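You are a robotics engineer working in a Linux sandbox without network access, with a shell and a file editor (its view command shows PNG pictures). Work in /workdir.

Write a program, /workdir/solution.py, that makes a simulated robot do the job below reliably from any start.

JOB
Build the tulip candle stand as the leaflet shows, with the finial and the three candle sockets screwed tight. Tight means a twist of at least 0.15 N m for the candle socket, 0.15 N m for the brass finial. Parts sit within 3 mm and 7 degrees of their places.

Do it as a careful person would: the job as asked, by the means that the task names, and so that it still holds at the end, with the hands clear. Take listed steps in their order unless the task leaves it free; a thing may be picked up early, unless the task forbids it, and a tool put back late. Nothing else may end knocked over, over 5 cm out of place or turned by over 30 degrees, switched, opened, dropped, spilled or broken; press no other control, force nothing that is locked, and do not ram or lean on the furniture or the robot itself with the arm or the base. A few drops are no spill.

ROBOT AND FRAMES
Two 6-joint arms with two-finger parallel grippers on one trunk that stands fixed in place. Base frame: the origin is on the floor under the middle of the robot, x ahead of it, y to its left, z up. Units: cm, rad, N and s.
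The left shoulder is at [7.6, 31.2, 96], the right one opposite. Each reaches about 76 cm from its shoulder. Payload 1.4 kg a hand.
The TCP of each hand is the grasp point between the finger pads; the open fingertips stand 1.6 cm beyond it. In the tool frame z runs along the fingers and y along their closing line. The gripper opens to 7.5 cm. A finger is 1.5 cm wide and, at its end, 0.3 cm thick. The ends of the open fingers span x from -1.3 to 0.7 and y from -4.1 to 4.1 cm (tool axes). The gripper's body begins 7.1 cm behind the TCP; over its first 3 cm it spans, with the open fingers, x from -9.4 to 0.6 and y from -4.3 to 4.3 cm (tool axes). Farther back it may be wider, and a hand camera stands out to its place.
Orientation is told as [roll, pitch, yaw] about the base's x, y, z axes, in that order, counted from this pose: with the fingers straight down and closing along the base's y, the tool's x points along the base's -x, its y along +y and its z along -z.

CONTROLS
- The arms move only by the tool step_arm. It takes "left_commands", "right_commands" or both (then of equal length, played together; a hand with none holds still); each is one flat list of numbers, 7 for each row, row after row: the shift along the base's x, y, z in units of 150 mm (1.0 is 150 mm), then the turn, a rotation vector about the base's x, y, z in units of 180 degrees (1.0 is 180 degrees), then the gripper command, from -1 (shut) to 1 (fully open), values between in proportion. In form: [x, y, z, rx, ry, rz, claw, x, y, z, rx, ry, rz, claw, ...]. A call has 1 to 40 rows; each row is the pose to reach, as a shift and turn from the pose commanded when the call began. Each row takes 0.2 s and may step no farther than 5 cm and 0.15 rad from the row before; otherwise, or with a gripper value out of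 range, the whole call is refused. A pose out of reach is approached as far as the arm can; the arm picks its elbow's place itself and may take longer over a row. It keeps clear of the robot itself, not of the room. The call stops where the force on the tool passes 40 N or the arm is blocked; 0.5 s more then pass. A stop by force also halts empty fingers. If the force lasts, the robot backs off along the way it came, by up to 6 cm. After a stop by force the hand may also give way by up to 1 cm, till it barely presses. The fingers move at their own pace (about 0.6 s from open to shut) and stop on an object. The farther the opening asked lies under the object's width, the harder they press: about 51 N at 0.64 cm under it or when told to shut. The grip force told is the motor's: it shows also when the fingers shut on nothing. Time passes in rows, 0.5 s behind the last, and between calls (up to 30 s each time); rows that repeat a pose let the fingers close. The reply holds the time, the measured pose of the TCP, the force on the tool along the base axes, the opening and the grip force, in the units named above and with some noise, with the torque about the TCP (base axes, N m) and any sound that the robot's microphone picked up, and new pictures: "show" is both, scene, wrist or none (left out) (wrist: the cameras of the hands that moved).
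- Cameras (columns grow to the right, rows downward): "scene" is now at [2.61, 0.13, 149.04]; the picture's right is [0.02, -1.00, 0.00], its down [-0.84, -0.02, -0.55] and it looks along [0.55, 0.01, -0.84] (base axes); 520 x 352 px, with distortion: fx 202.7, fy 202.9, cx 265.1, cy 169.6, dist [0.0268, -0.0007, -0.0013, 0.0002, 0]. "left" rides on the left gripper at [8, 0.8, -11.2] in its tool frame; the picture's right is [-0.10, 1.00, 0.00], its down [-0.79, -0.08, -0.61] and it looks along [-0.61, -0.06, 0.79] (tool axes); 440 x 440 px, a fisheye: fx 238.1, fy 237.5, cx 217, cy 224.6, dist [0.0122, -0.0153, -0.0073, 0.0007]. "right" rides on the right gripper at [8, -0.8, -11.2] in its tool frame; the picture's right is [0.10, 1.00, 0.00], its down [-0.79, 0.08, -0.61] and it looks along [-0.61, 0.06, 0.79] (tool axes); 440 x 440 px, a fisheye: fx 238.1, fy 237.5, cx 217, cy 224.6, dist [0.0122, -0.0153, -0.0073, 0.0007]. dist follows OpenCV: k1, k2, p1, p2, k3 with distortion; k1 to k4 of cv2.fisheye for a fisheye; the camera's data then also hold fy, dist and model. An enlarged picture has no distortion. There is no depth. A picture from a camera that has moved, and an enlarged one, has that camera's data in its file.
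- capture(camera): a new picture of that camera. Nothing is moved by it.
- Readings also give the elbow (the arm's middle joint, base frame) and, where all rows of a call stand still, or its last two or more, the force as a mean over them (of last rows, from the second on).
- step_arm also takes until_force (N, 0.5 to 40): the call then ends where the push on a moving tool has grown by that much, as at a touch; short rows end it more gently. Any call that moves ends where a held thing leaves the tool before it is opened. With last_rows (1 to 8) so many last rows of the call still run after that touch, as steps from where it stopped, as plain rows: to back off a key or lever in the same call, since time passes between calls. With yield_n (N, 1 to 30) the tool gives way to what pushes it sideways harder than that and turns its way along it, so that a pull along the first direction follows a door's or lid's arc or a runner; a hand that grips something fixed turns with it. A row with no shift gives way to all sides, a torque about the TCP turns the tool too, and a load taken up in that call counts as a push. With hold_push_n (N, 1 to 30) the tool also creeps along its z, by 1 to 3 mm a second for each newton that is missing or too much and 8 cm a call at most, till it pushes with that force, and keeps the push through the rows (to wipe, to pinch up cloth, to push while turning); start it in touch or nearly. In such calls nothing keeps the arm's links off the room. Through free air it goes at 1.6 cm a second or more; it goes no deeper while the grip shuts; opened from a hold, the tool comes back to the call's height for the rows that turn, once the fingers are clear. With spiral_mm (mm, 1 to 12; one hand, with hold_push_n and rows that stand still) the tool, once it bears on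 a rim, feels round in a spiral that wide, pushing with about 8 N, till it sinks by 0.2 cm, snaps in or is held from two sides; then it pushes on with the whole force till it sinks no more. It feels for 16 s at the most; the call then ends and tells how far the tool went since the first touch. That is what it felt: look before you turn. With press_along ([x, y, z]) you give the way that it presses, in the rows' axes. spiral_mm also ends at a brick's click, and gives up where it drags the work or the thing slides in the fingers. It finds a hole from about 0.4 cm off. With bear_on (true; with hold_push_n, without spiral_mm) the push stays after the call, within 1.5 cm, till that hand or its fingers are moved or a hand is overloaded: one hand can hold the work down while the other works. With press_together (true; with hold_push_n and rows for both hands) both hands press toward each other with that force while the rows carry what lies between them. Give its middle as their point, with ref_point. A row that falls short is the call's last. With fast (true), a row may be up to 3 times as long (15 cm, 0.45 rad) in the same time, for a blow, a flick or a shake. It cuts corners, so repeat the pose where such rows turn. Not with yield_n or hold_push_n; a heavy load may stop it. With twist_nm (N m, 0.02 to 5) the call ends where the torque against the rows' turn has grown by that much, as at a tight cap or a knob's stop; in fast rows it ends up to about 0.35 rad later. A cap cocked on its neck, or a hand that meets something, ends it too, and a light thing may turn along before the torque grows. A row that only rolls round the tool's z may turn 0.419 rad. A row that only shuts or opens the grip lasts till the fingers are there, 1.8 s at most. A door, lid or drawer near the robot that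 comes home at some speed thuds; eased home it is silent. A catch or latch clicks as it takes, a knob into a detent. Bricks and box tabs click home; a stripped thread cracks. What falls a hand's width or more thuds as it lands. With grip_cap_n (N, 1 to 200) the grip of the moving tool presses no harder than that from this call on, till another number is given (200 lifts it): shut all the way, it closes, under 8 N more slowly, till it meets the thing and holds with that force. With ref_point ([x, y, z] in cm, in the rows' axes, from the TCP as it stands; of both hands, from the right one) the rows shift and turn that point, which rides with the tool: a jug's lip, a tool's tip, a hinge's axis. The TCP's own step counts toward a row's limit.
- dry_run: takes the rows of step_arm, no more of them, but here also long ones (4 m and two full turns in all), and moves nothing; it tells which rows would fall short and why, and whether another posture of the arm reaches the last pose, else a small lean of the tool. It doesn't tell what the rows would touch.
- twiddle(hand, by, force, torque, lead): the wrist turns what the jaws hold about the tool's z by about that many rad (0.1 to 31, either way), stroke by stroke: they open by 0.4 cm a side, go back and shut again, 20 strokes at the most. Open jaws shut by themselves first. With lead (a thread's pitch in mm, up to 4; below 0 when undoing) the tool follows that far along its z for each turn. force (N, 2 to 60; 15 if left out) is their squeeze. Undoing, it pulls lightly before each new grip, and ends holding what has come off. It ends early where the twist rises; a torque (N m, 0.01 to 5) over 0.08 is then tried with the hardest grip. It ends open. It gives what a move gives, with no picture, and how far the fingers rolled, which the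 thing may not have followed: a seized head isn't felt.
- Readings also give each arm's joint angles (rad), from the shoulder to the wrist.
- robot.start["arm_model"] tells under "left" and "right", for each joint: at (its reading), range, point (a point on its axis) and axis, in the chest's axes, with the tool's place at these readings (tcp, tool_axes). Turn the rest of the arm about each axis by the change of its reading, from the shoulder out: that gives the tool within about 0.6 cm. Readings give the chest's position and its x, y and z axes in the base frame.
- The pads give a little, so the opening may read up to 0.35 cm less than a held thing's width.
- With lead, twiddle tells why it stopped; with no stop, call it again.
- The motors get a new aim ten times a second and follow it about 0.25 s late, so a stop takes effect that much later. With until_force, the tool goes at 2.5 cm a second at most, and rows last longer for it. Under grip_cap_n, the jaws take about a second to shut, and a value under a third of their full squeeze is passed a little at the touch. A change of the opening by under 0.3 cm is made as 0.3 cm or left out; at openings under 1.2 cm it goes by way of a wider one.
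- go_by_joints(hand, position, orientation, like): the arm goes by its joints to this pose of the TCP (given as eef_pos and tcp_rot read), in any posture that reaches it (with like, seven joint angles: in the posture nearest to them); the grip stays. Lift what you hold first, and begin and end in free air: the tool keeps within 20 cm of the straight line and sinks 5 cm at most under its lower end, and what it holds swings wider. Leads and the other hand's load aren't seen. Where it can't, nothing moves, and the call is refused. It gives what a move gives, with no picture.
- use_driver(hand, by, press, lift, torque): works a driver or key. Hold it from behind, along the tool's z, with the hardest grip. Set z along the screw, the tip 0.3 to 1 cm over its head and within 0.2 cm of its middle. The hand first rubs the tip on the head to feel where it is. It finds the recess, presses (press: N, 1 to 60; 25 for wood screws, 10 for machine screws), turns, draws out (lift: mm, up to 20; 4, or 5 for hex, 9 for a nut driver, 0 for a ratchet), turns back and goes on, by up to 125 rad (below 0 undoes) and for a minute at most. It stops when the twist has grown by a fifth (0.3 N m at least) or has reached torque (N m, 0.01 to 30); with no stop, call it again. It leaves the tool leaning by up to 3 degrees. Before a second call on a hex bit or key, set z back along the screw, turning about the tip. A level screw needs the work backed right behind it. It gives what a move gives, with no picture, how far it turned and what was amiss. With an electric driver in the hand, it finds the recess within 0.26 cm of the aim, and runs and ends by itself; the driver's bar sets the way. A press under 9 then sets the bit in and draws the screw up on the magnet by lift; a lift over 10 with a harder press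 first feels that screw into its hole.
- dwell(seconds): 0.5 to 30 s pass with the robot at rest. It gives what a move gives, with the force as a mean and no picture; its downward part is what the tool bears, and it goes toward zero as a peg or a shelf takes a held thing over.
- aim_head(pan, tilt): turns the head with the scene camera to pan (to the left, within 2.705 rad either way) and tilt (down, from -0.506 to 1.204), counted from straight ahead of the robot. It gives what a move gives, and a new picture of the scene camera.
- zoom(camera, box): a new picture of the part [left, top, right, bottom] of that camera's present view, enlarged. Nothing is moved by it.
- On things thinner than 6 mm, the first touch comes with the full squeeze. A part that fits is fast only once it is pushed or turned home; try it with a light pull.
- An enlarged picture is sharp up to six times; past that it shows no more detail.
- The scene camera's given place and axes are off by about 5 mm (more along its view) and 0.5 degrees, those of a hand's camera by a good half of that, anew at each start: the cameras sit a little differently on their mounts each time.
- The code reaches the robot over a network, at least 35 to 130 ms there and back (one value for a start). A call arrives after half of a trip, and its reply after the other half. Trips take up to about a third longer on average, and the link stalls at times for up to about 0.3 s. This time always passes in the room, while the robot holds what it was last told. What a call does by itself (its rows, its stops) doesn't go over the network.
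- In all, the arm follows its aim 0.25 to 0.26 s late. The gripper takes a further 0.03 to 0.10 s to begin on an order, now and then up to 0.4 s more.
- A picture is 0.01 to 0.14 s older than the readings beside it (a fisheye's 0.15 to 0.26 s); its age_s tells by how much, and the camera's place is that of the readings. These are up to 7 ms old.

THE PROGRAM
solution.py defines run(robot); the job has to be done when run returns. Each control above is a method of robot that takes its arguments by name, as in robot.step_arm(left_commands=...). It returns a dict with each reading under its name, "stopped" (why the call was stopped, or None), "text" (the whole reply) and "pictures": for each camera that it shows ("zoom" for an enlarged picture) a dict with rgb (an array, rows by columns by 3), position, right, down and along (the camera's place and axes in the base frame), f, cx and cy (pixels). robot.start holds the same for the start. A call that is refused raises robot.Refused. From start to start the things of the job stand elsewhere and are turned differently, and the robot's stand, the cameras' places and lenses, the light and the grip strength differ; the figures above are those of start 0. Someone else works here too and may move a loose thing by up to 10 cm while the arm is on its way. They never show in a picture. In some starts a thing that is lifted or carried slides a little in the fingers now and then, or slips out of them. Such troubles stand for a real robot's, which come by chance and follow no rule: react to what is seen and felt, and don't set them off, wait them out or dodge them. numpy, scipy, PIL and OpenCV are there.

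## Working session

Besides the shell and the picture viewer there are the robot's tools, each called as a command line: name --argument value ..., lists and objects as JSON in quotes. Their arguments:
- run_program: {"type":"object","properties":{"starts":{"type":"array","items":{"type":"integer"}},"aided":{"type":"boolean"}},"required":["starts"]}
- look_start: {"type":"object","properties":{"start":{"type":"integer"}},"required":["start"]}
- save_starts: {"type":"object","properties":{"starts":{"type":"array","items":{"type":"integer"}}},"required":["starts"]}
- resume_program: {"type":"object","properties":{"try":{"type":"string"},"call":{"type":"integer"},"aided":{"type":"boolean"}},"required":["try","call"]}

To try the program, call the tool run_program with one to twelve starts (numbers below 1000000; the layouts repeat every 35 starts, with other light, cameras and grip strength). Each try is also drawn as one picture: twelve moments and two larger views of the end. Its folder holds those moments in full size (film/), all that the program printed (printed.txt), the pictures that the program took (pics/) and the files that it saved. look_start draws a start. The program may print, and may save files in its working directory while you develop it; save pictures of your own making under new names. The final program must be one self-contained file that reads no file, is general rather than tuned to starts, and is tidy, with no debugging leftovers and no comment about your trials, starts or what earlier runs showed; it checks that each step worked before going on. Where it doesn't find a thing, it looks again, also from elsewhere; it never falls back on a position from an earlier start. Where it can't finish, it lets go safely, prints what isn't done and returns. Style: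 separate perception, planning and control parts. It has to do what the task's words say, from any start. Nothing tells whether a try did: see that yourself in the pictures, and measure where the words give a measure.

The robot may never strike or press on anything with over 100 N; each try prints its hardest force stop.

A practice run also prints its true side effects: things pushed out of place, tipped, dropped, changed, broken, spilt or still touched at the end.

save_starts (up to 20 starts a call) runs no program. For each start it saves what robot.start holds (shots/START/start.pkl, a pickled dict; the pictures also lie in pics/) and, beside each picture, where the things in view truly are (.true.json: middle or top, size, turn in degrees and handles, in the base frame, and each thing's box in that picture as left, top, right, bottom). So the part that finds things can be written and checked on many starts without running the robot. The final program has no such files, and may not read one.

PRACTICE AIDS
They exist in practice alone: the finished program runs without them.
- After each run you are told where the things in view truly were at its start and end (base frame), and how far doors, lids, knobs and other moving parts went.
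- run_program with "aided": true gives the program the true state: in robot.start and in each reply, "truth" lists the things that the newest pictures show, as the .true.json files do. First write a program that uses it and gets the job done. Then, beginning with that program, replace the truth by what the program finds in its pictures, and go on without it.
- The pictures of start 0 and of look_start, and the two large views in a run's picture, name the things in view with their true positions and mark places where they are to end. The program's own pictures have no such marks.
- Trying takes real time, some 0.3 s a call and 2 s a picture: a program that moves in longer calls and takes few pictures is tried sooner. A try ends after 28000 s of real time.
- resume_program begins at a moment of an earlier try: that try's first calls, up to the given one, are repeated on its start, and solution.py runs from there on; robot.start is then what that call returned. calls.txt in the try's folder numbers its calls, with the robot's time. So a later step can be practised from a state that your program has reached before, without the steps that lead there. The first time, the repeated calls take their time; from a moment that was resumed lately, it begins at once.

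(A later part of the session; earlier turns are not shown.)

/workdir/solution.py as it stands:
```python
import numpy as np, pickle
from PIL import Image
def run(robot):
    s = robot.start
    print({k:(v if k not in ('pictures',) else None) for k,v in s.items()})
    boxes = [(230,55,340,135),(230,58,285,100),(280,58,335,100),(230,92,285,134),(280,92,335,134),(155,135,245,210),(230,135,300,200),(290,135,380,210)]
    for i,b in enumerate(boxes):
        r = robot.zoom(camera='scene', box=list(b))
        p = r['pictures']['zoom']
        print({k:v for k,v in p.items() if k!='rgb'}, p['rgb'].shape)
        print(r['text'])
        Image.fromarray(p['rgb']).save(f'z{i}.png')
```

View /workdir/v/a.png

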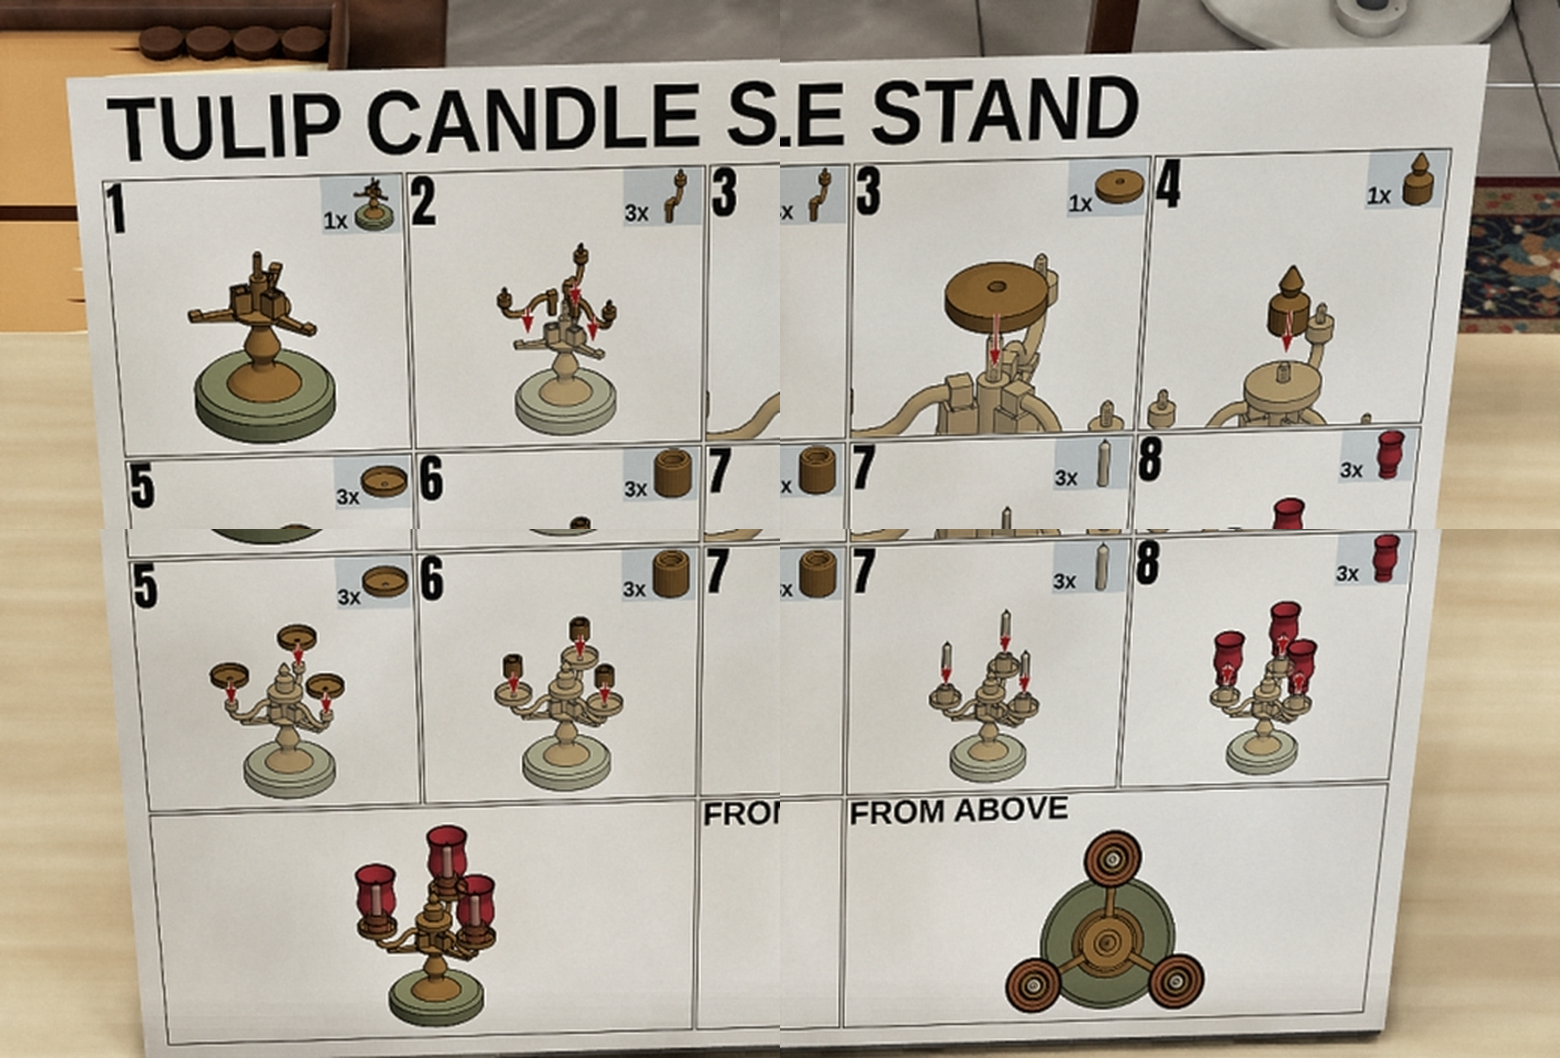

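View /workdir/v/b.png

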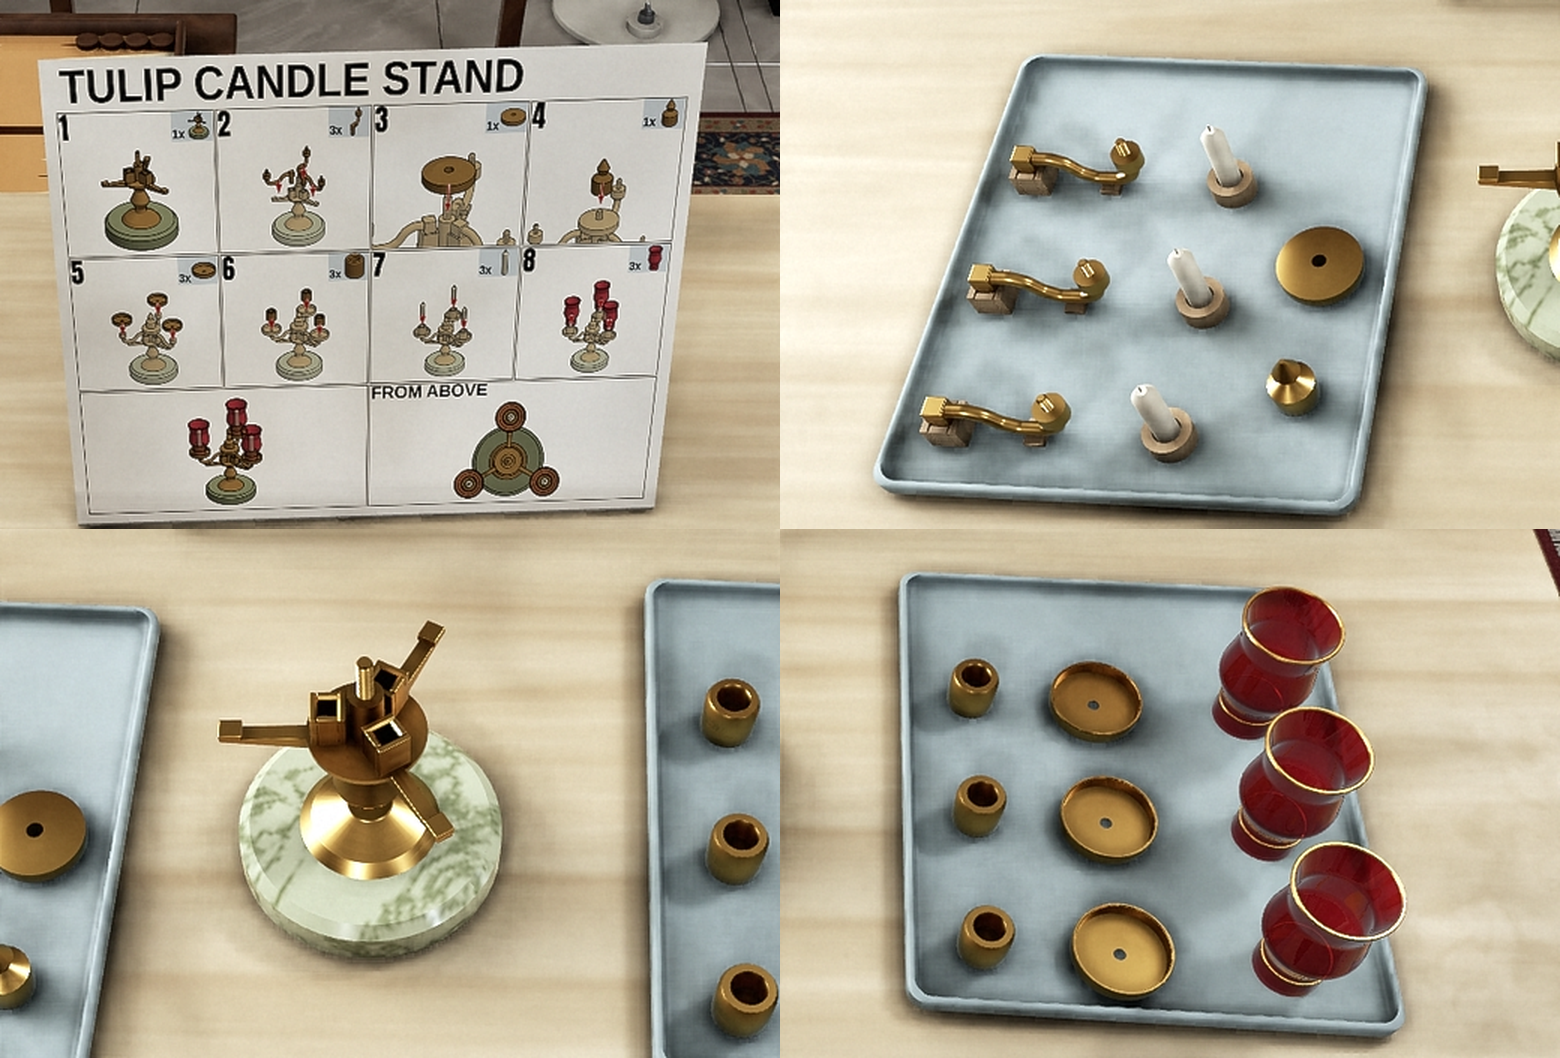

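```bash
cd /workdir; cat > t1.py <<'EOF'
import json,glob,pickle,numpy as np
from PIL import Image
for s in range(20):
    th={}
    for c in ('scene','left','right'):
        for t in json.load(open(f'shots/{s}/pics/000_{c}.true.json'))['things']:
            th[(t['name'],tuple(t['centre']))]=t
    st=pickle.load(open(f'shots/{s}/start.pkl','rb'))
    print('== start',s, st['left_eef_pos'],st['right_eef_pos'],st['chest position'],st['head pan, tilt'])
    names=sorted(set(k[0] for k in th))
    for n in names:
        l=[t for k,t in th.items() if k[0]==n]
        print('  ',n,l[0]['size'],l[0]['foot_top_z'],[(t['centre'][0],t['centre'][1],t['yaw']) for t in l])
ims=[Image.open(f'shots/{s}/pics/000_scene.png').crop((110,40,420,260)) for s in range(20)]
M=Image.new('RGB',(310*5,220*4))
for k,i in enumerate(ims): M.paste(i,((k%5)*310,(k//5)*220))
M.save('v/a.png')
EOF
python3 t1.py
```

```text
== start 0 [25.05, 48.01, 100.37] [27.66, -44.6, 102.48] [0.01, 0.01, 96.01] [0.019, 0.991]
   brass branch [8.1, 1.8, 4.8] [74.6, 79.4] [(53.9, 35.2, -92.0), (45.4, 35.6, -92.0), (36.8, 35.9, -92.0)]
   candle socket [2.9, 2.9, 2.7] [74.6, 77.3] [(38.3, -15.9, -93.0), (46.9, -16.3, -93.0)]
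   candle stand foot [13.6, 13.8, 15.8] [74.0, 89.8] [(48.1, 2.4, -118.0)]
   locking disc [5.2, 5.2, 1.1] [74.6, 75.7] [(47.7, 19.9, -92.0)]
   red tulip glass [5.7, 5.7, 9.0] [74.6, 83.6] [(37.4, -32.8, -93.0), (54.6, -33.7, -93.0), (46.0, -33.3, -93.0)]
   short candle [1.4, 1.4, 6.2] [74.6, 80.8] [(36.4, 26.8, -92.0), (45.0, 26.5, -92.0), (53.6, 26.2, -92.0)]
   wax pan [5.7, 5.7, 1.0] [74.6, 75.6] [(37.9, -23.6, -93.0), (46.5, -24.0, -93.0), (55.1, -24.4, -93.0)]
== start 1 [26.88, 5.56, 97.84] [29.13, -16.25, 97.74] [0.0, -0.02, 95.98] [-0.248, 1.063]
   brass branch [8.1, 1.8, 4.8] [74.6, 79.4] [(48.2, 29.1, -90.0), (39.6, 29.0, -90.0), (31.0, 29.0, -90.0)]
   candle socket [2.9, 2.9, 2.7] [74.6, 77.3] [(30.8, -28.7, -90.0), (39.4, -28.7, -90.0)]
   candle stand foot [13.6, 13.8, 15.8] [74.0, 89.8] [(46.0, -9.5, -77.0)]
   locking disc [5.2, 5.2, 1.1] [74.6, 75.7] [(42.6, 13.5, -90.0)]
   red tulip glass [5.7, 5.7, 9.0] [74.6, 83.6] [(30.8, -45.7, -90.0), (48.0, -45.7, -90.0), (39.4, -45.7, -90.0)]
   short candle [1.4, 1.4, 6.2] [74.6, 80.8] [(31.0, 20.0, -90.0), (39.6, 20.0, -90.0), (48.2, 20.0, -90.0)]
   wax pan [5.7, 5.7, 1.0] [74.6, 75.6] [(30.8, -36.4, -90.0), (39.4, -36.4, -90.0), (48.0, -36.4, -90.0)]
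== start 2 [25.99, 46.89, 100.99] [26.63, -45.89, 100.6] [0.0, -0.0, 96.01] [-0.072, 0.808]
   brass branch [8.1, 1.8, 4.8] [74.6, 79.4] [(58.7, 31.8, -89.0), (50.1, 31.7, -89.0), (41.5, 31.6, -89.0)]
   candle socket [2.9, 2.9, 2.7] [74.6, 77.3] [(40.5, -18.7, -90.0), (49.1, -18.7, -90.0)]
   candle stand foot [13.6, 13.8, 15.8] [74.0, 89.8] [(55.0, -0.5, -97.0)]
   locking disc [5.2, 5.2, 1.1] [74.6, 75.7] [(53.3, 16.2, -89.0)]
   red tulip glass [5.7, 5.7, 9.0] [74.6, 83.6] [(40.6, -35.7, -90.0), (57.8, -35.6, -90.0), (49.2, -35.7, -90.0)]
   short candle [1.4, 1.4, 6.2] [74.6, 80.8] [(41.7, 22.5, -89.0), (50.2, 22.6, -89.0), (58.8, 22.8, -89.0)]
   wax pan [5.7, 5.7, 1.0] [74.6, 75.6] [(40.6, -26.4, -90.0), (49.2, -26.4, -90.0), (57.8, -26.3, -90.0)]
== start 3 [23.92, 48.98, 97.62] [28.44, -43.17, 97.48] [-0.01, 0.01, 96.02] [-0.021, 1.084]
   brass branch [8.1, 1.8, 4.8] [74.6, 79.4] [(54.4, 40.2, -86.0), (45.8, 39.7, -86.0), (37.2, 39.1, -86.0)]
   candle socket [2.9, 2.9, 2.7] [74.6, 77.3] [(38.2, -14.8, -91.0), (46.8, -14.9, -91.0)]
   candle stand foot [13.6, 13.8, 15.8] [74.0, 89.8] [(51.6, 6.4, -104.0)]
   locking disc [5.2, 5.2, 1.1] [74.6, 75.7] [(49.8, 24.4, -86.0)]
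   red tulip glass [5.7, 5.7, 9.0] [74.6, 83.6] [(38.0, -31.8, -91.0), (55.2, -32.0, -91.0), (46.6, -31.9, -91.0)]
   short candle [1.4, 1.4, 6.2] [74.6, 80.8] [(37.8, 30.1, -86.0), (46.4, 30.6, -86.0), (54.9, 31.2, -86.0)]
   wax pan [5.7, 5.7, 1.0] [74.6, 75.6] [(38.1, -22.5, -91.0), (46.7, -22.6, -91.0), (55.3, -22.7, -91.0)]
== start 4 [30.02, 14.32, 97.79] [27.9, -44.16, 101.24] [0.01, -0.0, 96.01] [0.044, 0.99]
   brass branch [8.1, 1.8, 4.8] [74.6, 79.4] [(54.4, 40.3, -90.0), (45.8, 40.3, -90.0), (37.2, 40.4, -90.0)]
   candle socket [2.9, 2.9, 2.7] [74.6, 77.3] [(36.8, -17.5, -93.0), (45.4, -17.9, -93.0)]
   candle stand foot [13.6, 13.8, 15.8] [74.0, 89.8] [(53.3, 2.0, -114.0)]
   locking disc [5.2, 5.2, 1.1] [74.6, 75.7] [(48.7, 24.7, -90.0)]
   red tulip glass [5.7, 5.7, 9.0] [74.6, 83.6] [(36.0, -34.4, -93.0), (53.2, -35.3, -93.0), (44.6, -34.9, -93.0)]
   short candle [1.4, 1.4, 6.2] [74.6, 80.8] [(37.1, 31.3, -90.0), (45.7, 31.3, -90.0), (54.3, 31.2, -90.0)]
   wax pan [5.7, 5.7, 1.0] [74.6, 75.6] [(36.4, -25.2, -93.0), (45.0, -25.6, -93.0), (53.6, -26.0, -93.0)]
== start 5 [30.03, 14.36, 100.81] [27.98, -44.51, 97.54] [-0.01, 0.01, 95.99] [0.136, 0.876]
   brass branch [8.1, 1.8, 4.8] [74.6, 79.4] [(53.9, 39.8, -81.0), (45.4, 38.5, -81.0), (36.9, 37.2, -81.0)]
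   candle socket [2.9, 2.9, 2.7] [74.6, 77.3] [(37.1, -17.1, -93.0), (45.7, -17.5, -93.0)]
   candle stand foot [13.6, 13.8, 15.8] [74.0, 89.8] [(48.7, 2.6, -69.0)]
   locking disc [5.2, 5.2, 1.1] [74.6, 75.7] [(50.8, 23.5, -81.0)]
   red tulip glass [5.7, 5.7, 9.0] [74.6, 83.6] [(36.3, -34.0, -93.0), (53.5, -34.9, -93.0), (44.9, -34.5, -93.0)]
   short candle [1.4, 1.4, 6.2] [74.6, 80.8] [(38.3, 28.2, -81.0), (46.8, 29.5, -81.0), (55.3, 30.8, -81.0)]
   wax pan [5.7, 5.7, 1.0] [74.6, 75.6] [(36.7, -24.8, -93.0), (45.3, -25.2, -93.0), (53.9, -25.6, -93.0)]
== start 6 [20.49, 51.46, 101.81] [30.15, -39.74, 97.44] [-0.01, -0.01, 95.99] [0.318, 0.85]
   brass branch [8.1, 1.8, 4.8] [74.6, 79.4] [(59.3, 48.8, -94.0), (50.7, 49.4, -94.0), (42.1, 49.9, -94.0)]
   candle socket [2.9, 2.9, 2.7] [74.6, 77.3] [(40.8, -8.2, -89.0), (49.4, -8.0, -89.0)]
   candle stand foot [13.6, 13.8, 15.8] [74.0, 89.8] [(52.5, 16.7, -70.0)]
   locking disc [5.2, 5.2, 1.1] [74.6, 75.7] [(52.7, 33.6, -94.0)]
   red tulip glass [5.7, 5.7, 9.0] [74.6, 83.6] [(41.0, -25.2, -89.0), (58.2, -24.9, -89.0), (49.6, -25.0, -89.0)]
   short candle [1.4, 1.4, 6.2] [74.6, 80.8] [(41.5, 40.9, -94.0), (50.1, 40.3, -94.0), (58.7, 39.8, -94.0)]
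   wax pan [5.7, 5.7, 1.0] [74.6, 75.6] [(40.9, -15.9, -89.0), (49.5, -15.7, -89.0), (58.1, -15.6, -89.0)]
== start 7 [29.43, 15.65, 97.76] [26.17, -46.18, 97.59] [-0.01, 0.01, 95.99] [-0.183, 1.121]
   brass branch [8.1, 1.8, 4.8] [74.6, 79.4] [(43.3, 34.0, -85.0), (34.7, 33.3, -85.0), (26.2, 32.6, -85.0)]
   candle socket [2.9, 2.9, 2.7] [74.6, 77.3] [(26.3, -22.6, -86.0), (34.9, -22.1, -86.0)]
   candle stand foot [13.6, 13.8, 15.8] [74.0, 89.8] [(41.4, -2.8, -90.0)]
   locking disc [5.2, 5.2, 1.1] [74.6, 75.7] [(39.0, 18.1, -85.0)]
   red tulip glass [5.7, 5.7, 9.0] [74.6, 83.6] [(27.4, -39.6, -86.0), (44.5, -38.5, -86.0), (36.0, -39.0, -86.0)]
   short candle [1.4, 1.4, 6.2] [74.6, 80.8] [(26.9, 23.6, -85.0), (35.5, 24.3, -85.0), (44.0, 25.0, -85.0)]
   wax pan [5.7, 5.7, 1.0] [74.6, 75.6] [(26.8, -30.3, -86.0), (35.4, -29.7, -86.0), (43.9, -29.2, -86.0)]
== start 8 [25.44, 47.01, 102.23] [27.23, -45.63, 100.67] [0.0, 0.0, 96.0] [-0.038, 1.052]
   brass branch [8.1, 1.8, 4.8] [74.6, 79.4] [(60.5, 34.7, -90.0), (51.9, 34.7, -90.0), (43.3, 34.7, -90.0)]
   candle socket [2.9, 2.9, 2.7] [74.6, 77.3] [(41.6, -18.9, -90.0), (50.2, -18.9, -90.0)]
   candle stand foot [13.6, 13.8, 15.8] [74.0, 89.8] [(52.0, 0.2, -63.0)]
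   locking disc [5.2, 5.2, 1.1] [74.6, 75.7] [(54.9, 19.2, -90.0)]
   red tulip glass [5.7, 5.7, 9.0] [74.6, 83.6] [(41.5, -35.9, -90.0), (58.7, -35.9, -90.0), (50.1, -35.9, -90.0)]
   short candle [1.4, 1.4, 6.2] [74.6, 80.8] [(43.3, 25.6, -90.0), (51.9, 25.6, -90.0), (60.5, 25.7, -90.0)]
   wax pan [5.7, 5.7, 1.0] [74.6, 75.6] [(41.5, -26.6, -90.0), (50.1, -26.6, -90.0), (58.7, -26.6, -90.0)]
== start 9 [29.89, 14.98, 97.74] [28.01, -43.96, 97.54] [-0.0, -0.0, 96.01] [0.054, 1.011]
   brass branch [8.1, 1.8, 4.8] [74.6, 79.4] [(55.1, 38.1, -91.0), (46.5, 38.2, -91.0), (37.9, 38.4, -91.0)]
   candle socket [2.9, 2.9, 2.7] [74.6, 77.3] [(36.7, -20.4, -87.0), (45.3, -19.9, -87.0)]
   candle stand foot [13.6, 13.8, 15.8] [74.0, 89.8] [(49.0, 7.1, -70.0)]
   locking disc [5.2, 5.2, 1.1] [74.6, 75.7] [(49.1, 22.6, -91.0)]
   red tulip glass [5.7, 5.7, 9.0] [74.6, 83.6] [(37.6, -37.3, -87.0), (54.8, -36.4, -87.0), (46.2, -36.9, -87.0)]
   short candle [1.4, 1.4, 6.2] [74.6, 80.8] [(37.7, 29.4, -91.0), (46.3, 29.2, -91.0), (54.9, 29.0, -91.0)]
   wax pan [5.7, 5.7, 1.0] [74.6, 75.6] [(37.1, -28.1, -87.0), (45.7, -27.6, -87.0), (54.3, -27.1, -87.0)]
== start 10 [35.23, 25.75, 97.81] [28.76, -42.18, 97.4] [-0.0, 0.0, 95.99] [0.038, 0.974]
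   brass branch [8.1, 1.8, 4.8] [74.6, 79.4] [(59.0, 45.5, -90.0), (50.4, 45.5, -90.0), (41.8, 45.5, -90.0)]
   candle socket [2.9, 2.9, 2.7] [74.6, 77.3] [(40.7, -15.2, -90.0), (49.3, -15.2, -90.0)]
   candle stand foot [13.6, 13.8, 15.8] [74.0, 89.8] [(55.7, 9.7, -66.0)]
   locking disc [5.2, 5.2, 1.1] [74.6, 75.7] [(53.3, 29.9, -90.0)]
   red tulip glass [5.7, 5.7, 9.0] [74.6, 83.6] [(40.5, -32.2, -90.0), (57.7, -32.3, -90.0), (49.1, -32.2, -90.0)]
   short candle [1.4, 1.4, 6.2] [74.6, 80.8] [(41.8, 36.5, -90.0), (50.4, 36.4, -90.0), (59.0, 36.4, -90.0)]
   wax pan [5.7, 5.7, 1.0] [74.6, 75.6] [(40.6, -22.9, -90.0), (49.2, -22.9, -90.0), (57.8, -23.0, -90.0)]
== start 11 [31.18, 12.03, 97.83] [29.79, -14.85, 99.77] [0.01, -0.01, 95.98] [-0.096, 1.03]
   brass branch [8.1, 1.8, 4.8] [74.6, 79.4] [(50.2, 31.6, -94.0), (41.6, 32.2, -94.0), (33.1, 32.9, -94.0)]
   candle socket [2.9, 2.9, 2.7] [74.6, 77.3] [(32.0, -25.3, -86.0), (40.6, -24.8, -86.0)]
   candle stand foot [13.6, 13.8, 15.8] [74.0, 89.8] [(46.8, -2.4, -121.0)]
   locking disc [5.2, 5.2, 1.1] [74.6, 75.7] [(43.5, 16.5, -94.0)]
   red tulip glass [5.7, 5.7, 9.0] [74.6, 83.6] [(33.1, -42.3, -86.0), (50.3, -41.2, -86.0), (41.7, -41.7, -86.0)]
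   short candle [1.4, 1.4, 6.2] [74.6, 80.8] [(32.4, 23.8, -94.0), (41.0, 23.2, -94.0), (49.5, 22.6, -94.0)]
   wax pan [5.7, 5.7, 1.0] [74.6, 75.6] [(32.5, -33.0, -86.0), (41.1, -32.4, -86.0), (49.6, -31.9, -86.0)]
== start 12 [28.91, 16.6, 102.7] [27.65, -44.2, 97.56] [0.02, -0.0, 96.03] [0.098, 1.012]
   brass branch [8.1, 1.8, 4.8] [74.6, 79.4] [(55.4, 39.5, -94.0), (46.8, 40.2, -94.0), (38.2, 40.9, -94.0)]
   candle socket [2.9, 2.9, 2.7] [74.6, 77.3] [(37.2, -18.2, -93.0), (45.8, -18.7, -93.0)]
   candle stand foot [13.6, 13.8, 15.8] [74.0, 89.8] [(49.2, 2.2, -69.0)]
   locking disc [5.2, 5.2, 1.1] [74.6, 75.7] [(48.6, 24.5, -94.0)]
   red tulip glass [5.7, 5.7, 9.0] [74.6, 83.6] [(36.2, -35.2, -93.0), (53.4, -36.2, -93.0), (44.8, -35.7, -93.0)]
   short candle [1.4, 1.4, 6.2] [74.6, 80.8] [(37.5, 31.9, -94.0), (46.1, 31.2, -94.0), (54.7, 30.5, -94.0)]
   wax pan [5.7, 5.7, 1.0] [74.6, 75.6] [(36.7, -25.9, -93.0), (45.3, -26.4, -93.0), (53.9, -26.9, -93.0)]
== start 13 [34.64, 25.72, 97.72] [29.9, -39.79, 97.57] [0.0, 0.0, 95.99] [0.321, 0.918]
   brass branch [8.1, 1.8, 4.8] [74.6, 79.4] [(58.9, 50.4, -87.0), (50.4, 49.8, -87.0), (41.8, 49.3, -87.0)]
   candle socket [2.9, 2.9, 2.7] [74.6, 77.3] [(40.9, -7.7, -88.0), (49.5, -7.4, -88.0)]
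   candle stand foot [13.6, 13.8, 15.8] [74.0, 89.8] [(53.3, 14.5, -74.0)]
   locking disc [5.2, 5.2, 1.1] [74.6, 75.7] [(54.3, 34.5, -87.0)]
   red tulip glass [5.7, 5.7, 9.0] [74.6, 83.6] [(41.4, -24.7, -88.0), (58.6, -24.1, -88.0), (50.0, -24.4, -88.0)]
   short candle [1.4, 1.4, 6.2] [74.6, 80.8] [(42.3, 40.3, -87.0), (50.9, 40.8, -87.0), (59.5, 41.3, -87.0)]
   wax pan [5.7, 5.7, 1.0] [74.6, 75.6] [(41.1, -15.4, -88.0), (49.7, -15.1, -88.0), (58.3, -14.8, -88.0)]
== start 14 [25.82, 47.19, 97.67] [26.83, -45.61, 97.62] [0.0, 0.01, 96.0] [-0.082, 1.112]
   brass branch [8.1, 1.8, 4.8] [74.6, 79.4] [(54.9, 36.6, -86.0), (46.3, 36.0, -86.0), (37.8, 35.5, -86.0)]
   candle socket [2.9, 2.9, 2.7] [74.6, 77.3] [(36.9, -21.9, -92.0), (45.5, -22.2, -92.0)]
   candle stand foot [13.6, 13.8, 15.8] [74.0, 89.8] [(53.7, 1.0, -78.0)]
   locking disc [5.2, 5.2, 1.1] [74.6, 75.7] [(50.3, 20.7, -86.0)]
   red tulip glass [5.7, 5.7, 9.0] [74.6, 83.6] [(36.4, -38.9, -92.0), (53.6, -39.4, -92.0), (45.0, -39.2, -92.0)]
   short candle [1.4, 1.4, 6.2] [74.6, 80.8] [(38.3, 26.4, -86.0), (46.9, 27.0, -86.0), (55.5, 27.5, -86.0)]
   wax pan [5.7, 5.7, 1.0] [74.6, 75.6] [(36.7, -29.6, -92.0), (45.3, -29.9, -92.0), (53.9, -30.1, -92.0)]
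== start 15 [29.88, 14.59, 97.75] [28.58, -43.24, 101.92] [0.01, 0.01, 95.98] [0.159, 1.014]
   brass branch [8.1, 1.8, 4.8] [74.6, 79.4] [(54.2, 41.8, -87.0), (45.6, 41.3, -87.0), (37.0, 40.9, -87.0)]
   candle socket [2.9, 2.9, 2.7] [74.6, 77.3] [(37.2, -13.4, -89.0), (45.8, -13.3, -89.0)]
   candle stand foot [13.6, 13.8, 15.8] [74.0, 89.8] [(53.3, 3.2, -61.0)]
   locking disc [5.2, 5.2, 1.1] [74.6, 75.7] [(49.4, 25.9, -87.0)]
   red tulip glass [5.7, 5.7, 9.0] [74.6, 83.6] [(37.4, -30.4, -89.0), (54.6, -30.2, -89.0), (46.0, -30.3, -89.0)]
   short candle [1.4, 1.4, 6.2] [74.6, 80.8] [(37.5, 31.9, -87.0), (46.0, 32.3, -87.0), (54.6, 32.7, -87.0)]
   wax pan [5.7, 5.7, 1.0] [74.6, 75.6] [(37.3, -21.1, -89.0), (45.9, -21.0, -89.0), (54.5, -20.9, -89.0)]
== start 16 [29.12, 16.25, 97.81] [27.77, -44.51, 97.46] [-0.01, 0.01, 95.99] [0.072, 0.979]
   brass branch [8.1, 1.8, 4.8] [74.6, 79.4] [(53.3, 40.4, -89.0), (44.7, 40.2, -89.0), (36.1, 40.0, -89.0)]
   candle socket [2.9, 2.9, 2.7] [74.6, 77.3] [(37.9, -16.9, -94.0), (46.5, -17.5, -94.0)]
   candle stand foot [13.6, 13.8, 15.8] [74.0, 89.8] [(52.8, 0.0, -71.0)]
   locking disc [5.2, 5.2, 1.1] [74.6, 75.7] [(48.1, 24.7, -89.0)]
   red tulip glass [5.7, 5.7, 9.0] [74.6, 83.6] [(36.6, -33.8, -94.0), (53.8, -35.1, -94.0), (45.2, -34.5, -94.0)]
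   short candle [1.4, 1.4, 6.2] [74.6, 80.8] [(36.3, 30.9, -89.0), (44.9, 31.1, -89.0), (53.5, 31.4, -89.0)]
   wax pan [5.7, 5.7, 1.0] [74.6, 75.6] [(37.3, -24.5, -94.0), (45.9, -25.2, -94.0), (54.5, -25.8, -94.0)]
== start 17 [30.84, 12.96, 97.77] [30.99, -12.21, 97.77] [0.03, -0.0, 96.0] [0.066, 0.972]
   brass branch [8.1, 1.8, 4.8] [74.6, 79.4] [(48.8, 35.1, -91.0), (40.2, 35.3, -91.0), (31.6, 35.5, -91.0)]
   candle socket [2.9, 2.9, 2.7] [74.6, 77.3] [(33.0, -22.4, -89.0), (41.6, -22.3, -89.0)]
   candle stand foot [13.6, 13.8, 15.8] [74.0, 89.8] [(42.5, -1.5, -78.0)]
   locking disc [5.2, 5.2, 1.1] [74.6, 75.7] [(42.9, 19.7, -91.0)]
   red tulip glass [5.7, 5.7, 9.0] [74.6, 83.6] [(33.3, -39.4, -89.0), (50.5, -39.2, -89.0), (41.9, -39.3, -89.0)]
   short candle [1.4, 1.4, 6.2] [74.6, 80.8] [(31.4, 26.4, -91.0), (40.0, 26.2, -91.0), (48.6, 26.0, -91.0)]
   wax pan [5.7, 5.7, 1.0] [74.6, 75.6] [(33.1, -30.1, -89.0), (41.7, -30.0, -89.0), (50.3, -29.9, -89.0)]
== start 18 [30.58, 13.04, 97.82] [26.23, -46.84, 97.52] [0.0, 0.0, 95.99] [-0.014, 1.045]
   brass branch [8.1, 1.8, 4.8] [74.6, 79.4] [(49.0, 36.0, -83.0), (40.5, 35.0, -83.0), (32.0, 34.0, -83.0)]
   candle socket [2.9, 2.9, 2.7] [74.6, 77.3] [(32.5, -23.6, -88.0), (41.1, -23.2, -88.0)]
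   candle stand foot [13.6, 13.8, 15.8] [74.0, 89.8] [(43.2, -5.3, -111.0)]
   locking disc [5.2, 5.2, 1.1] [74.6, 75.7] [(45.3, 19.9, -83.0)]
   red tulip glass [5.7, 5.7, 9.0] [74.6, 83.6] [(33.2, -40.6, -88.0), (50.3, -39.9, -88.0), (41.8, -40.2, -88.0)]
   short candle [1.4, 1.4, 6.2] [74.6, 80.8] [(33.0, 25.0, -83.0), (41.5, 26.0, -83.0), (50.1, 27.0, -83.0)]
   wax pan [5.7, 5.7, 1.0] [74.6, 75.6] [(32.8, -31.3, -88.0), (41.4, -30.9, -88.0), (50.0, -30.6, -88.0)]
== start 19 [30.59, 13.13, 97.81] [33.63, -20.08, 97.76] [-0.01, -0.0, 96.0] [-0.162, 1.014]
   brass branch [8.1, 1.8, 4.8] [74.6, 79.4] [(53.9, 31.1, -87.0), (45.3, 30.7, -87.0), (36.7, 30.2, -87.0)]
   candle socket [2.9, 2.9, 2.7] [74.6, 77.3] [(37.1, -25.1, -92.0), (45.7, -25.3, -92.0)]
   candle stand foot [13.6, 13.8, 15.8] [74.0, 89.8] [(47.2, -4.4, -112.0)]
   locking disc [5.2, 5.2, 1.1] [74.6, 75.7] [(49.1, 15.3, -87.0)]
   red tulip glass [5.7, 5.7, 9.0] [74.6, 83.6] [(36.6, -42.1, -92.0), (53.8, -42.6, -92.0), (45.2, -42.3, -92.0)]
   short candle [1.4, 1.4, 6.2] [74.6, 80.8] [(37.2, 21.2, -87.0), (45.7, 21.6, -87.0), (54.3, 22.1, -87.0)]
   wax pan [5.7, 5.7, 1.0] [74.6, 75.6] [(36.9, -32.8, -92.0), (45.5, -33.0, -92.0), (54.1, -33.3, -92.0)]
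```

View /workdir/v/a.png

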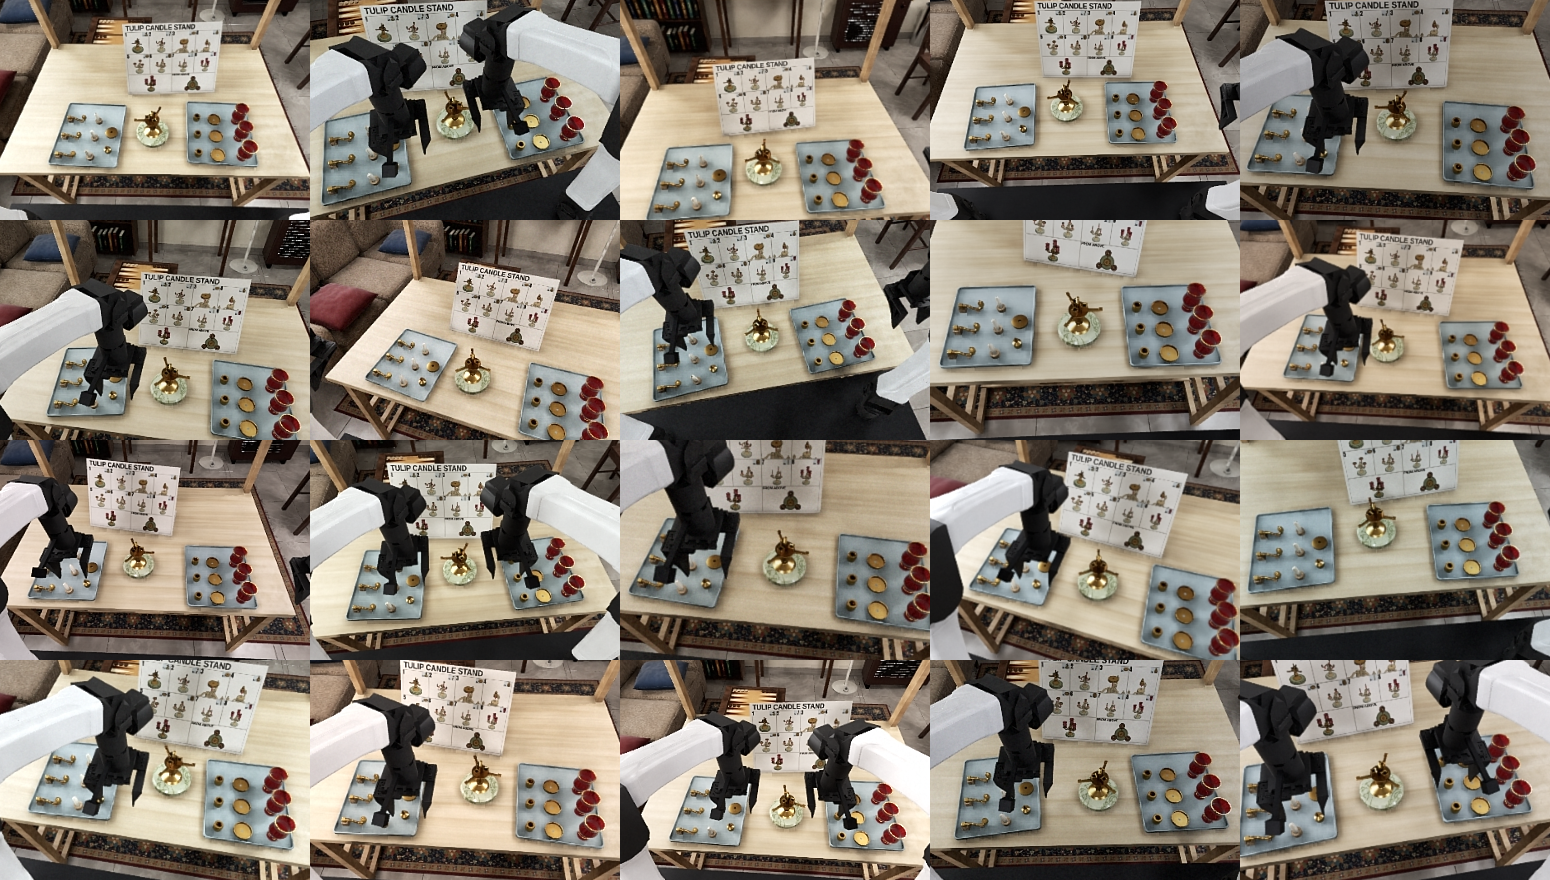

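```bash
cd /workdir; cat > kin.py <<'EOF'
import numpy as np, pickle
from scipy.spatial.transform import Rotation as Rot
DOWN=np.diag([-1.,1.,-1.])
def rv(v): return Rot.from_rotvec(v).as_matrix()
def rlog(R): return Rot.from_matrix(R).as_rotvec()
def tool_R(rpy): return Rot.from_euler('xyz',rpy).as_matrix()@DOWN
class Kin:
    def __init__(s,m,chest=(0,0,96.)):
        k=[0,1,3,4,5,6]
        s.at=np.array(m['at'])[k]; s.lim=np.array(m['range'])[k]
        s.pt=np.array(m['point'])[k]+chest; s.ax=np.array(m['axis'])[k]
        s.ax/=np.linalg.norm(s.ax,axis=1)[:,None]
        s.tcp=np.array(m['tcp'])+chest; s.R=np.array(m['tool_axes']).T
    def fk(s,q):
        R=np.eye(3); t=np.zeros(3); A=[];P=[]
        for i in range(6):
            A.append(R@s.ax[i]); P.append(R@s.pt[i]+t)
            Ri=rv(s.ax[i]*(q[i]-s.at[i]))
            t=t+R@(s.pt[i]-Ri@s.pt[i]); R=R@Ri
        p=R@s.tcp+t; A=np.array(A);P=np.array(P)
        J=np.vstack([np.cross(A,p-P).T,A.T])
        return p,R@s.R,J,P
    def ik(s,p,R,q=None):
        q=s.at.copy() if q is None else q.copy()
        for i in range(100):
            pp,RR,J,_=s.fk(q)
            e=np.r_[p-pp,rlog(R@RR.T)]
            if np.abs(e).max()<1e-5: break
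            d=np.linalg.lstsq(J,e,rcond=None)[0]
            q+=d*min(1,0.4/np.abs(d).max())
        return q,np.abs(e).max()
if __name__=='__main__':
    st=pickle.load(open('shots/0/start.pkl','rb'))
    K=Kin(st['arm_model']['left'])
    np.set_printoptions(precision=2,suppress=True,linewidth=150)
    print(K.lim)
    for h in ('left','right'):
        for s in (1,5):
            s2=pickle.load(open(f'shots/{s}/start.pkl','rb'))
            KK=Kin(st['arm_model'][h]); p,R,_,_=KK.fk(np.array(s2['arm_model'][h]['at'])[[0,1,3,4,5,6]])
            print(p,s2[h+'_eef_pos'],rlog(R@tool_R(s2[h+'_tcp_rot']).T)*57)
    for z in (76,90,98,105,110):
        for r in (15,20,25,30,40,50,55,60,65):
            q,e=K.ik(np.array([6+r-4.4,30,z]),DOWN)
            ok=(q>=K.lim[:,0]).all() and (q<=K.lim[:,1]).all() and e<1e-3
            print(z,r,q,ok)
EOF
python3 kin.py
```

```text
[[-2.58  3.02]
 [-1.54  2.06]
 [ 0.03  3.05]
 [-1.54  1.54]
 [ 0.03  3.11]
 [-2.06  2.06]]
[26.86  5.58 97.84] [26.88, 5.56, 97.84] [ 0.02 -0.    0.03]
[ 30.02  14.38 100.81] [30.03, 14.36, 100.81] [-0.01  0.02  0.01]
[ 29.13 -16.25  97.75] [29.13, -16.25, 97.74] [-0.03 -0.02  0.  ]
[ 28.   -44.5   97.54] [27.98, -44.51, 97.54] [-0.02  0.06  0.07]
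76 15 [0.   0.05 2.85 0.24 1.57 0.  ] True
76 20 [0.   0.2  2.65 0.29 1.57 0.  ] True
76 25 [0.   0.34 2.44 0.36 1.57 0.  ] True
76 30 [0.   0.47 2.22 0.45 1.57 0.  ] True
76 40 [0.   0.75 1.72 0.68 1.57 0.  ] True
76 50 [0.   1.13 0.98 1.04 1.57 0.  ] True
76 55 [ 0.    1.62 -0.02  1.54  1.57  0.  ] False
76 60 [ 0.    1.68 -0.13  1.59  1.57  0.  ] False
76 65 [0.   1.34 0.58 1.22 1.57 0.  ] False
90 15 [ 0.   -0.45  2.49  1.1   1.57  0.  ] True
90 20 [ 0.   -0.23  2.35  1.02  1.57  0.  ] True
90 25 [ 0.   -0.03  2.18  0.99  1.57  0.  ] True
90 30 [0.   0.16 1.98 1.01 1.57 0.  ] True
90 40 [0.   0.53 1.48 1.14 1.57 0.  ] True
90 50 [0.   1.1  0.47 1.57 1.57 0.  ] False
90 55 [0.   1.16 0.41 1.57 1.57 0.  ] False
90 60 [0.   1.22 0.34 1.58 1.57 0.  ] False
90 65 [0.   1.26 0.3  1.58 1.57 0.  ] False
98 15 [ 0.   -0.48  2.18  1.43  1.57  0.  ] True
98 20 [ 0.   -0.28  2.06  1.36  1.57  0.  ] True
98 25 [ 0.   -0.08  1.91  1.32  1.57  0.  ] True
98 30 [0.   0.11 1.71 1.32 1.57 0.  ] True
98 40 [0.   0.51 1.18 1.45 1.57 0.  ] True
98 50 [0.   1.04 0.31 1.79 1.57 0.  ] False
98 55 [0.   1.1  0.27 1.77 1.57 0.  ] False
98 60 [0.   1.15 0.23 1.76 1.57 0.  ] False
98 65 [-0.    1.2   0.2   1.75  1.57  0.  ] False
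105 15 [ 0.   -0.41  1.87  1.69  1.57  0.  ] False
105 20 [ 0.   -0.23  1.75  1.63  1.57  0.  ] False
105 25 [ 0.   -0.05  1.59  1.6   1.57  0.  ] False
105 30 [0.   0.14 1.39 1.61 1.57 0.  ] False
105 40 [0.   0.64 0.69 1.82 1.57 0.  ] False
105 50 [0.   0.99 0.2  1.96 1.57 0.  ] False
105 55 [0.   1.05 0.16 1.93 1.57 0.  ] False
105 60 [0.   1.11 0.13 1.9  1.57 0.  ] False
105 65 [-0.    1.15  0.11  1.88  1.57 -0.  ] False
110 15 [ 0.   -0.33  1.6   1.88  1.57  0.  ] False
110 20 [ 0.   -0.16  1.48  1.83  1.57  0.  ] False
110 25 [0.   0.02 1.31 1.81 1.57 0.  ] False
110 30 [0.   0.23 1.07 1.84 1.57 0.  ] False
110 40 [0.   0.81 0.19 2.14 1.57 0.  ] False
110 50 [0.   0.96 0.11 2.07 1.57 0.  ] False
110 55 [0.   1.02 0.09 2.03 1.57 0.  ] False
110 60 [-0.    1.08  0.06  2.    1.57  0.  ] False
110 65 [-0.    1.12  0.04  1.98  1.57 -0.  ] False
```

```bash
cd /workdir; cat > base0.py <<'EOF'
import numpy as np, pickle, time
from scipy.spatial.transform import Rotation as Rot
np.set_printoptions(precision=3,suppress=True,linewidth=170)
DOWN=np.diag([-1.,1.,-1.])
def rv(v): return Rot.from_rotvec(v).as_matrix()
def rlog(R): return Rot.from_matrix(R).as_rotvec()
def tool_R(rpy): return Rot.from_euler('xyz',rpy).as_matrix()@DOWN
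def rpy_of(R): return Rot.from_matrix(R@DOWN).as_euler('xyz')
def aim(az,tilt): return rv([0,0,np.radians(az)])@rv([0,-np.radians(tilt),0])@DOWN
LOG=[]
class Arm:
    def __init__(s,robot,h):
        s.r=robot; s.h=h; s.take(robot.start); s.cp=s.p.copy(); s.cR=s.R.copy(); s.g=s.w/7.5*2-1 if s.w<7.4 else 1
    def take(s,r):
        h=s.h; s.p=np.array(r[h+'_eef_pos']); s.R=tool_R(r[h+'_tcp_rot']); s.q=np.array(r[h+'_joint angles'])[[0,1,3,4,5,6]]
        s.f=np.array(r[h+'_force']); s.t=np.array(r[h+'_wrist_torque']); s.w=r[h+'_grip_width']; s.last=r
    def log(s,tag):
        LOG.append(dict(tag=tag,h=s.h,cp=s.cp.copy(),cR=s.cR.copy(),r={k:v for k,v in s.last.items() if k!='pictures'}))
    def cmd(s,p,R=None,g=None,step=3.,rstep=0.12,hold=0,tag='',**kw):
        R=s.cR if R is None else R
        if g is not None: s.g=g
        d=np.array(p)-s.cp; w=rlog(R@s.cR.T)
        n=int(max(1,np.ceil(np.linalg.norm(d)/step),np.ceil(np.linalg.norm(w)/rstep)))
        rows=[np.r_[d*k/n/15,w*k/n/np.pi,s.g] for k in range(1,n+1)]
        rows+=[rows[-1]]*hold
        r=s.r.step_arm(**{s.h+'_commands':[float(x) for x in np.ravel(rows)]},**kw)
        s.cp=np.array(p,float); s.cR=R; s.take(r); s.log(tag)
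        if r['stopped']: print('STOPPED',r['stopped'])
        return r
    def go(s,p,R,tag=''):
        r=s.r.go_by_joints(hand=s.h,position=[float(x) for x in p],orientation=[float(x) for x in rpy_of(R)])
        s.cp=np.array(p,float); s.cR=R; s.take(r); s.log(tag); return r
    def show(s,tag=''):
        print(tag,'t',s.last['clock'],'p',s.p,'e',s.p-s.cp,'er',np.degrees(rlog(s.R@s.cR.T)),'f',s.f,'T',s.t,'w',s.w)
def save(): pickle.dump(LOG,open('log.pkl','wb'))
EOF
cat > e1.py <<'EOF'
def run(robot):
    t0=time.time()
    L=Arm(robot,'left'); R=Arm(robot,'right')
    print(L.cmd(L.p,hold=2)['text']); L.show('null')
    r=L.go([38,16,95],aim(-30,30)); print(r['text']); L.show('go')
    r=robot.dwell(seconds=2); L.take(r); L.show('dwell')
    for ax in range(3):
        for sg,n in ((1,6),(-1,12),(1,6)):
            for k in range(n):
                d=np.zeros(3); d[ax]=0.15*sg
                L.cmd(L.cp+d,tag='small'); L.show(f'ax{ax} {sg}')
    print(time.time()-t0)
    for d in ([0,0,3],[0,0,-3],[3,0,0],[-3,0,0],[0,3,0],[0,-3,0],[0,0,3],[0,0,-3]):
        L.cmd(L.cp+d,step=0.5,tag='big'); L.show(str(d))
    r=robot.dwell(seconds=2); L.take(r); L.show('dwell')
    r=robot.capture(camera='left'); r=robot.capture(camera='scene')
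    r=robot.zoom(camera='left',box=[110,110,330,330]); print(r['text'],{k:v for k,v in r['pictures']['zoom'].items() if k!='rgb'},r['pictures']['zoom']['rgb'].shape)
    print(r.keys())
    print(robot.dry_run(left_commands=[3,0,0,0,0,0,1])['text'])
    print(time.time()-t0)
    save()
EOF
cat base0.py e1.py > solution.py
```

```text
(no output)
```

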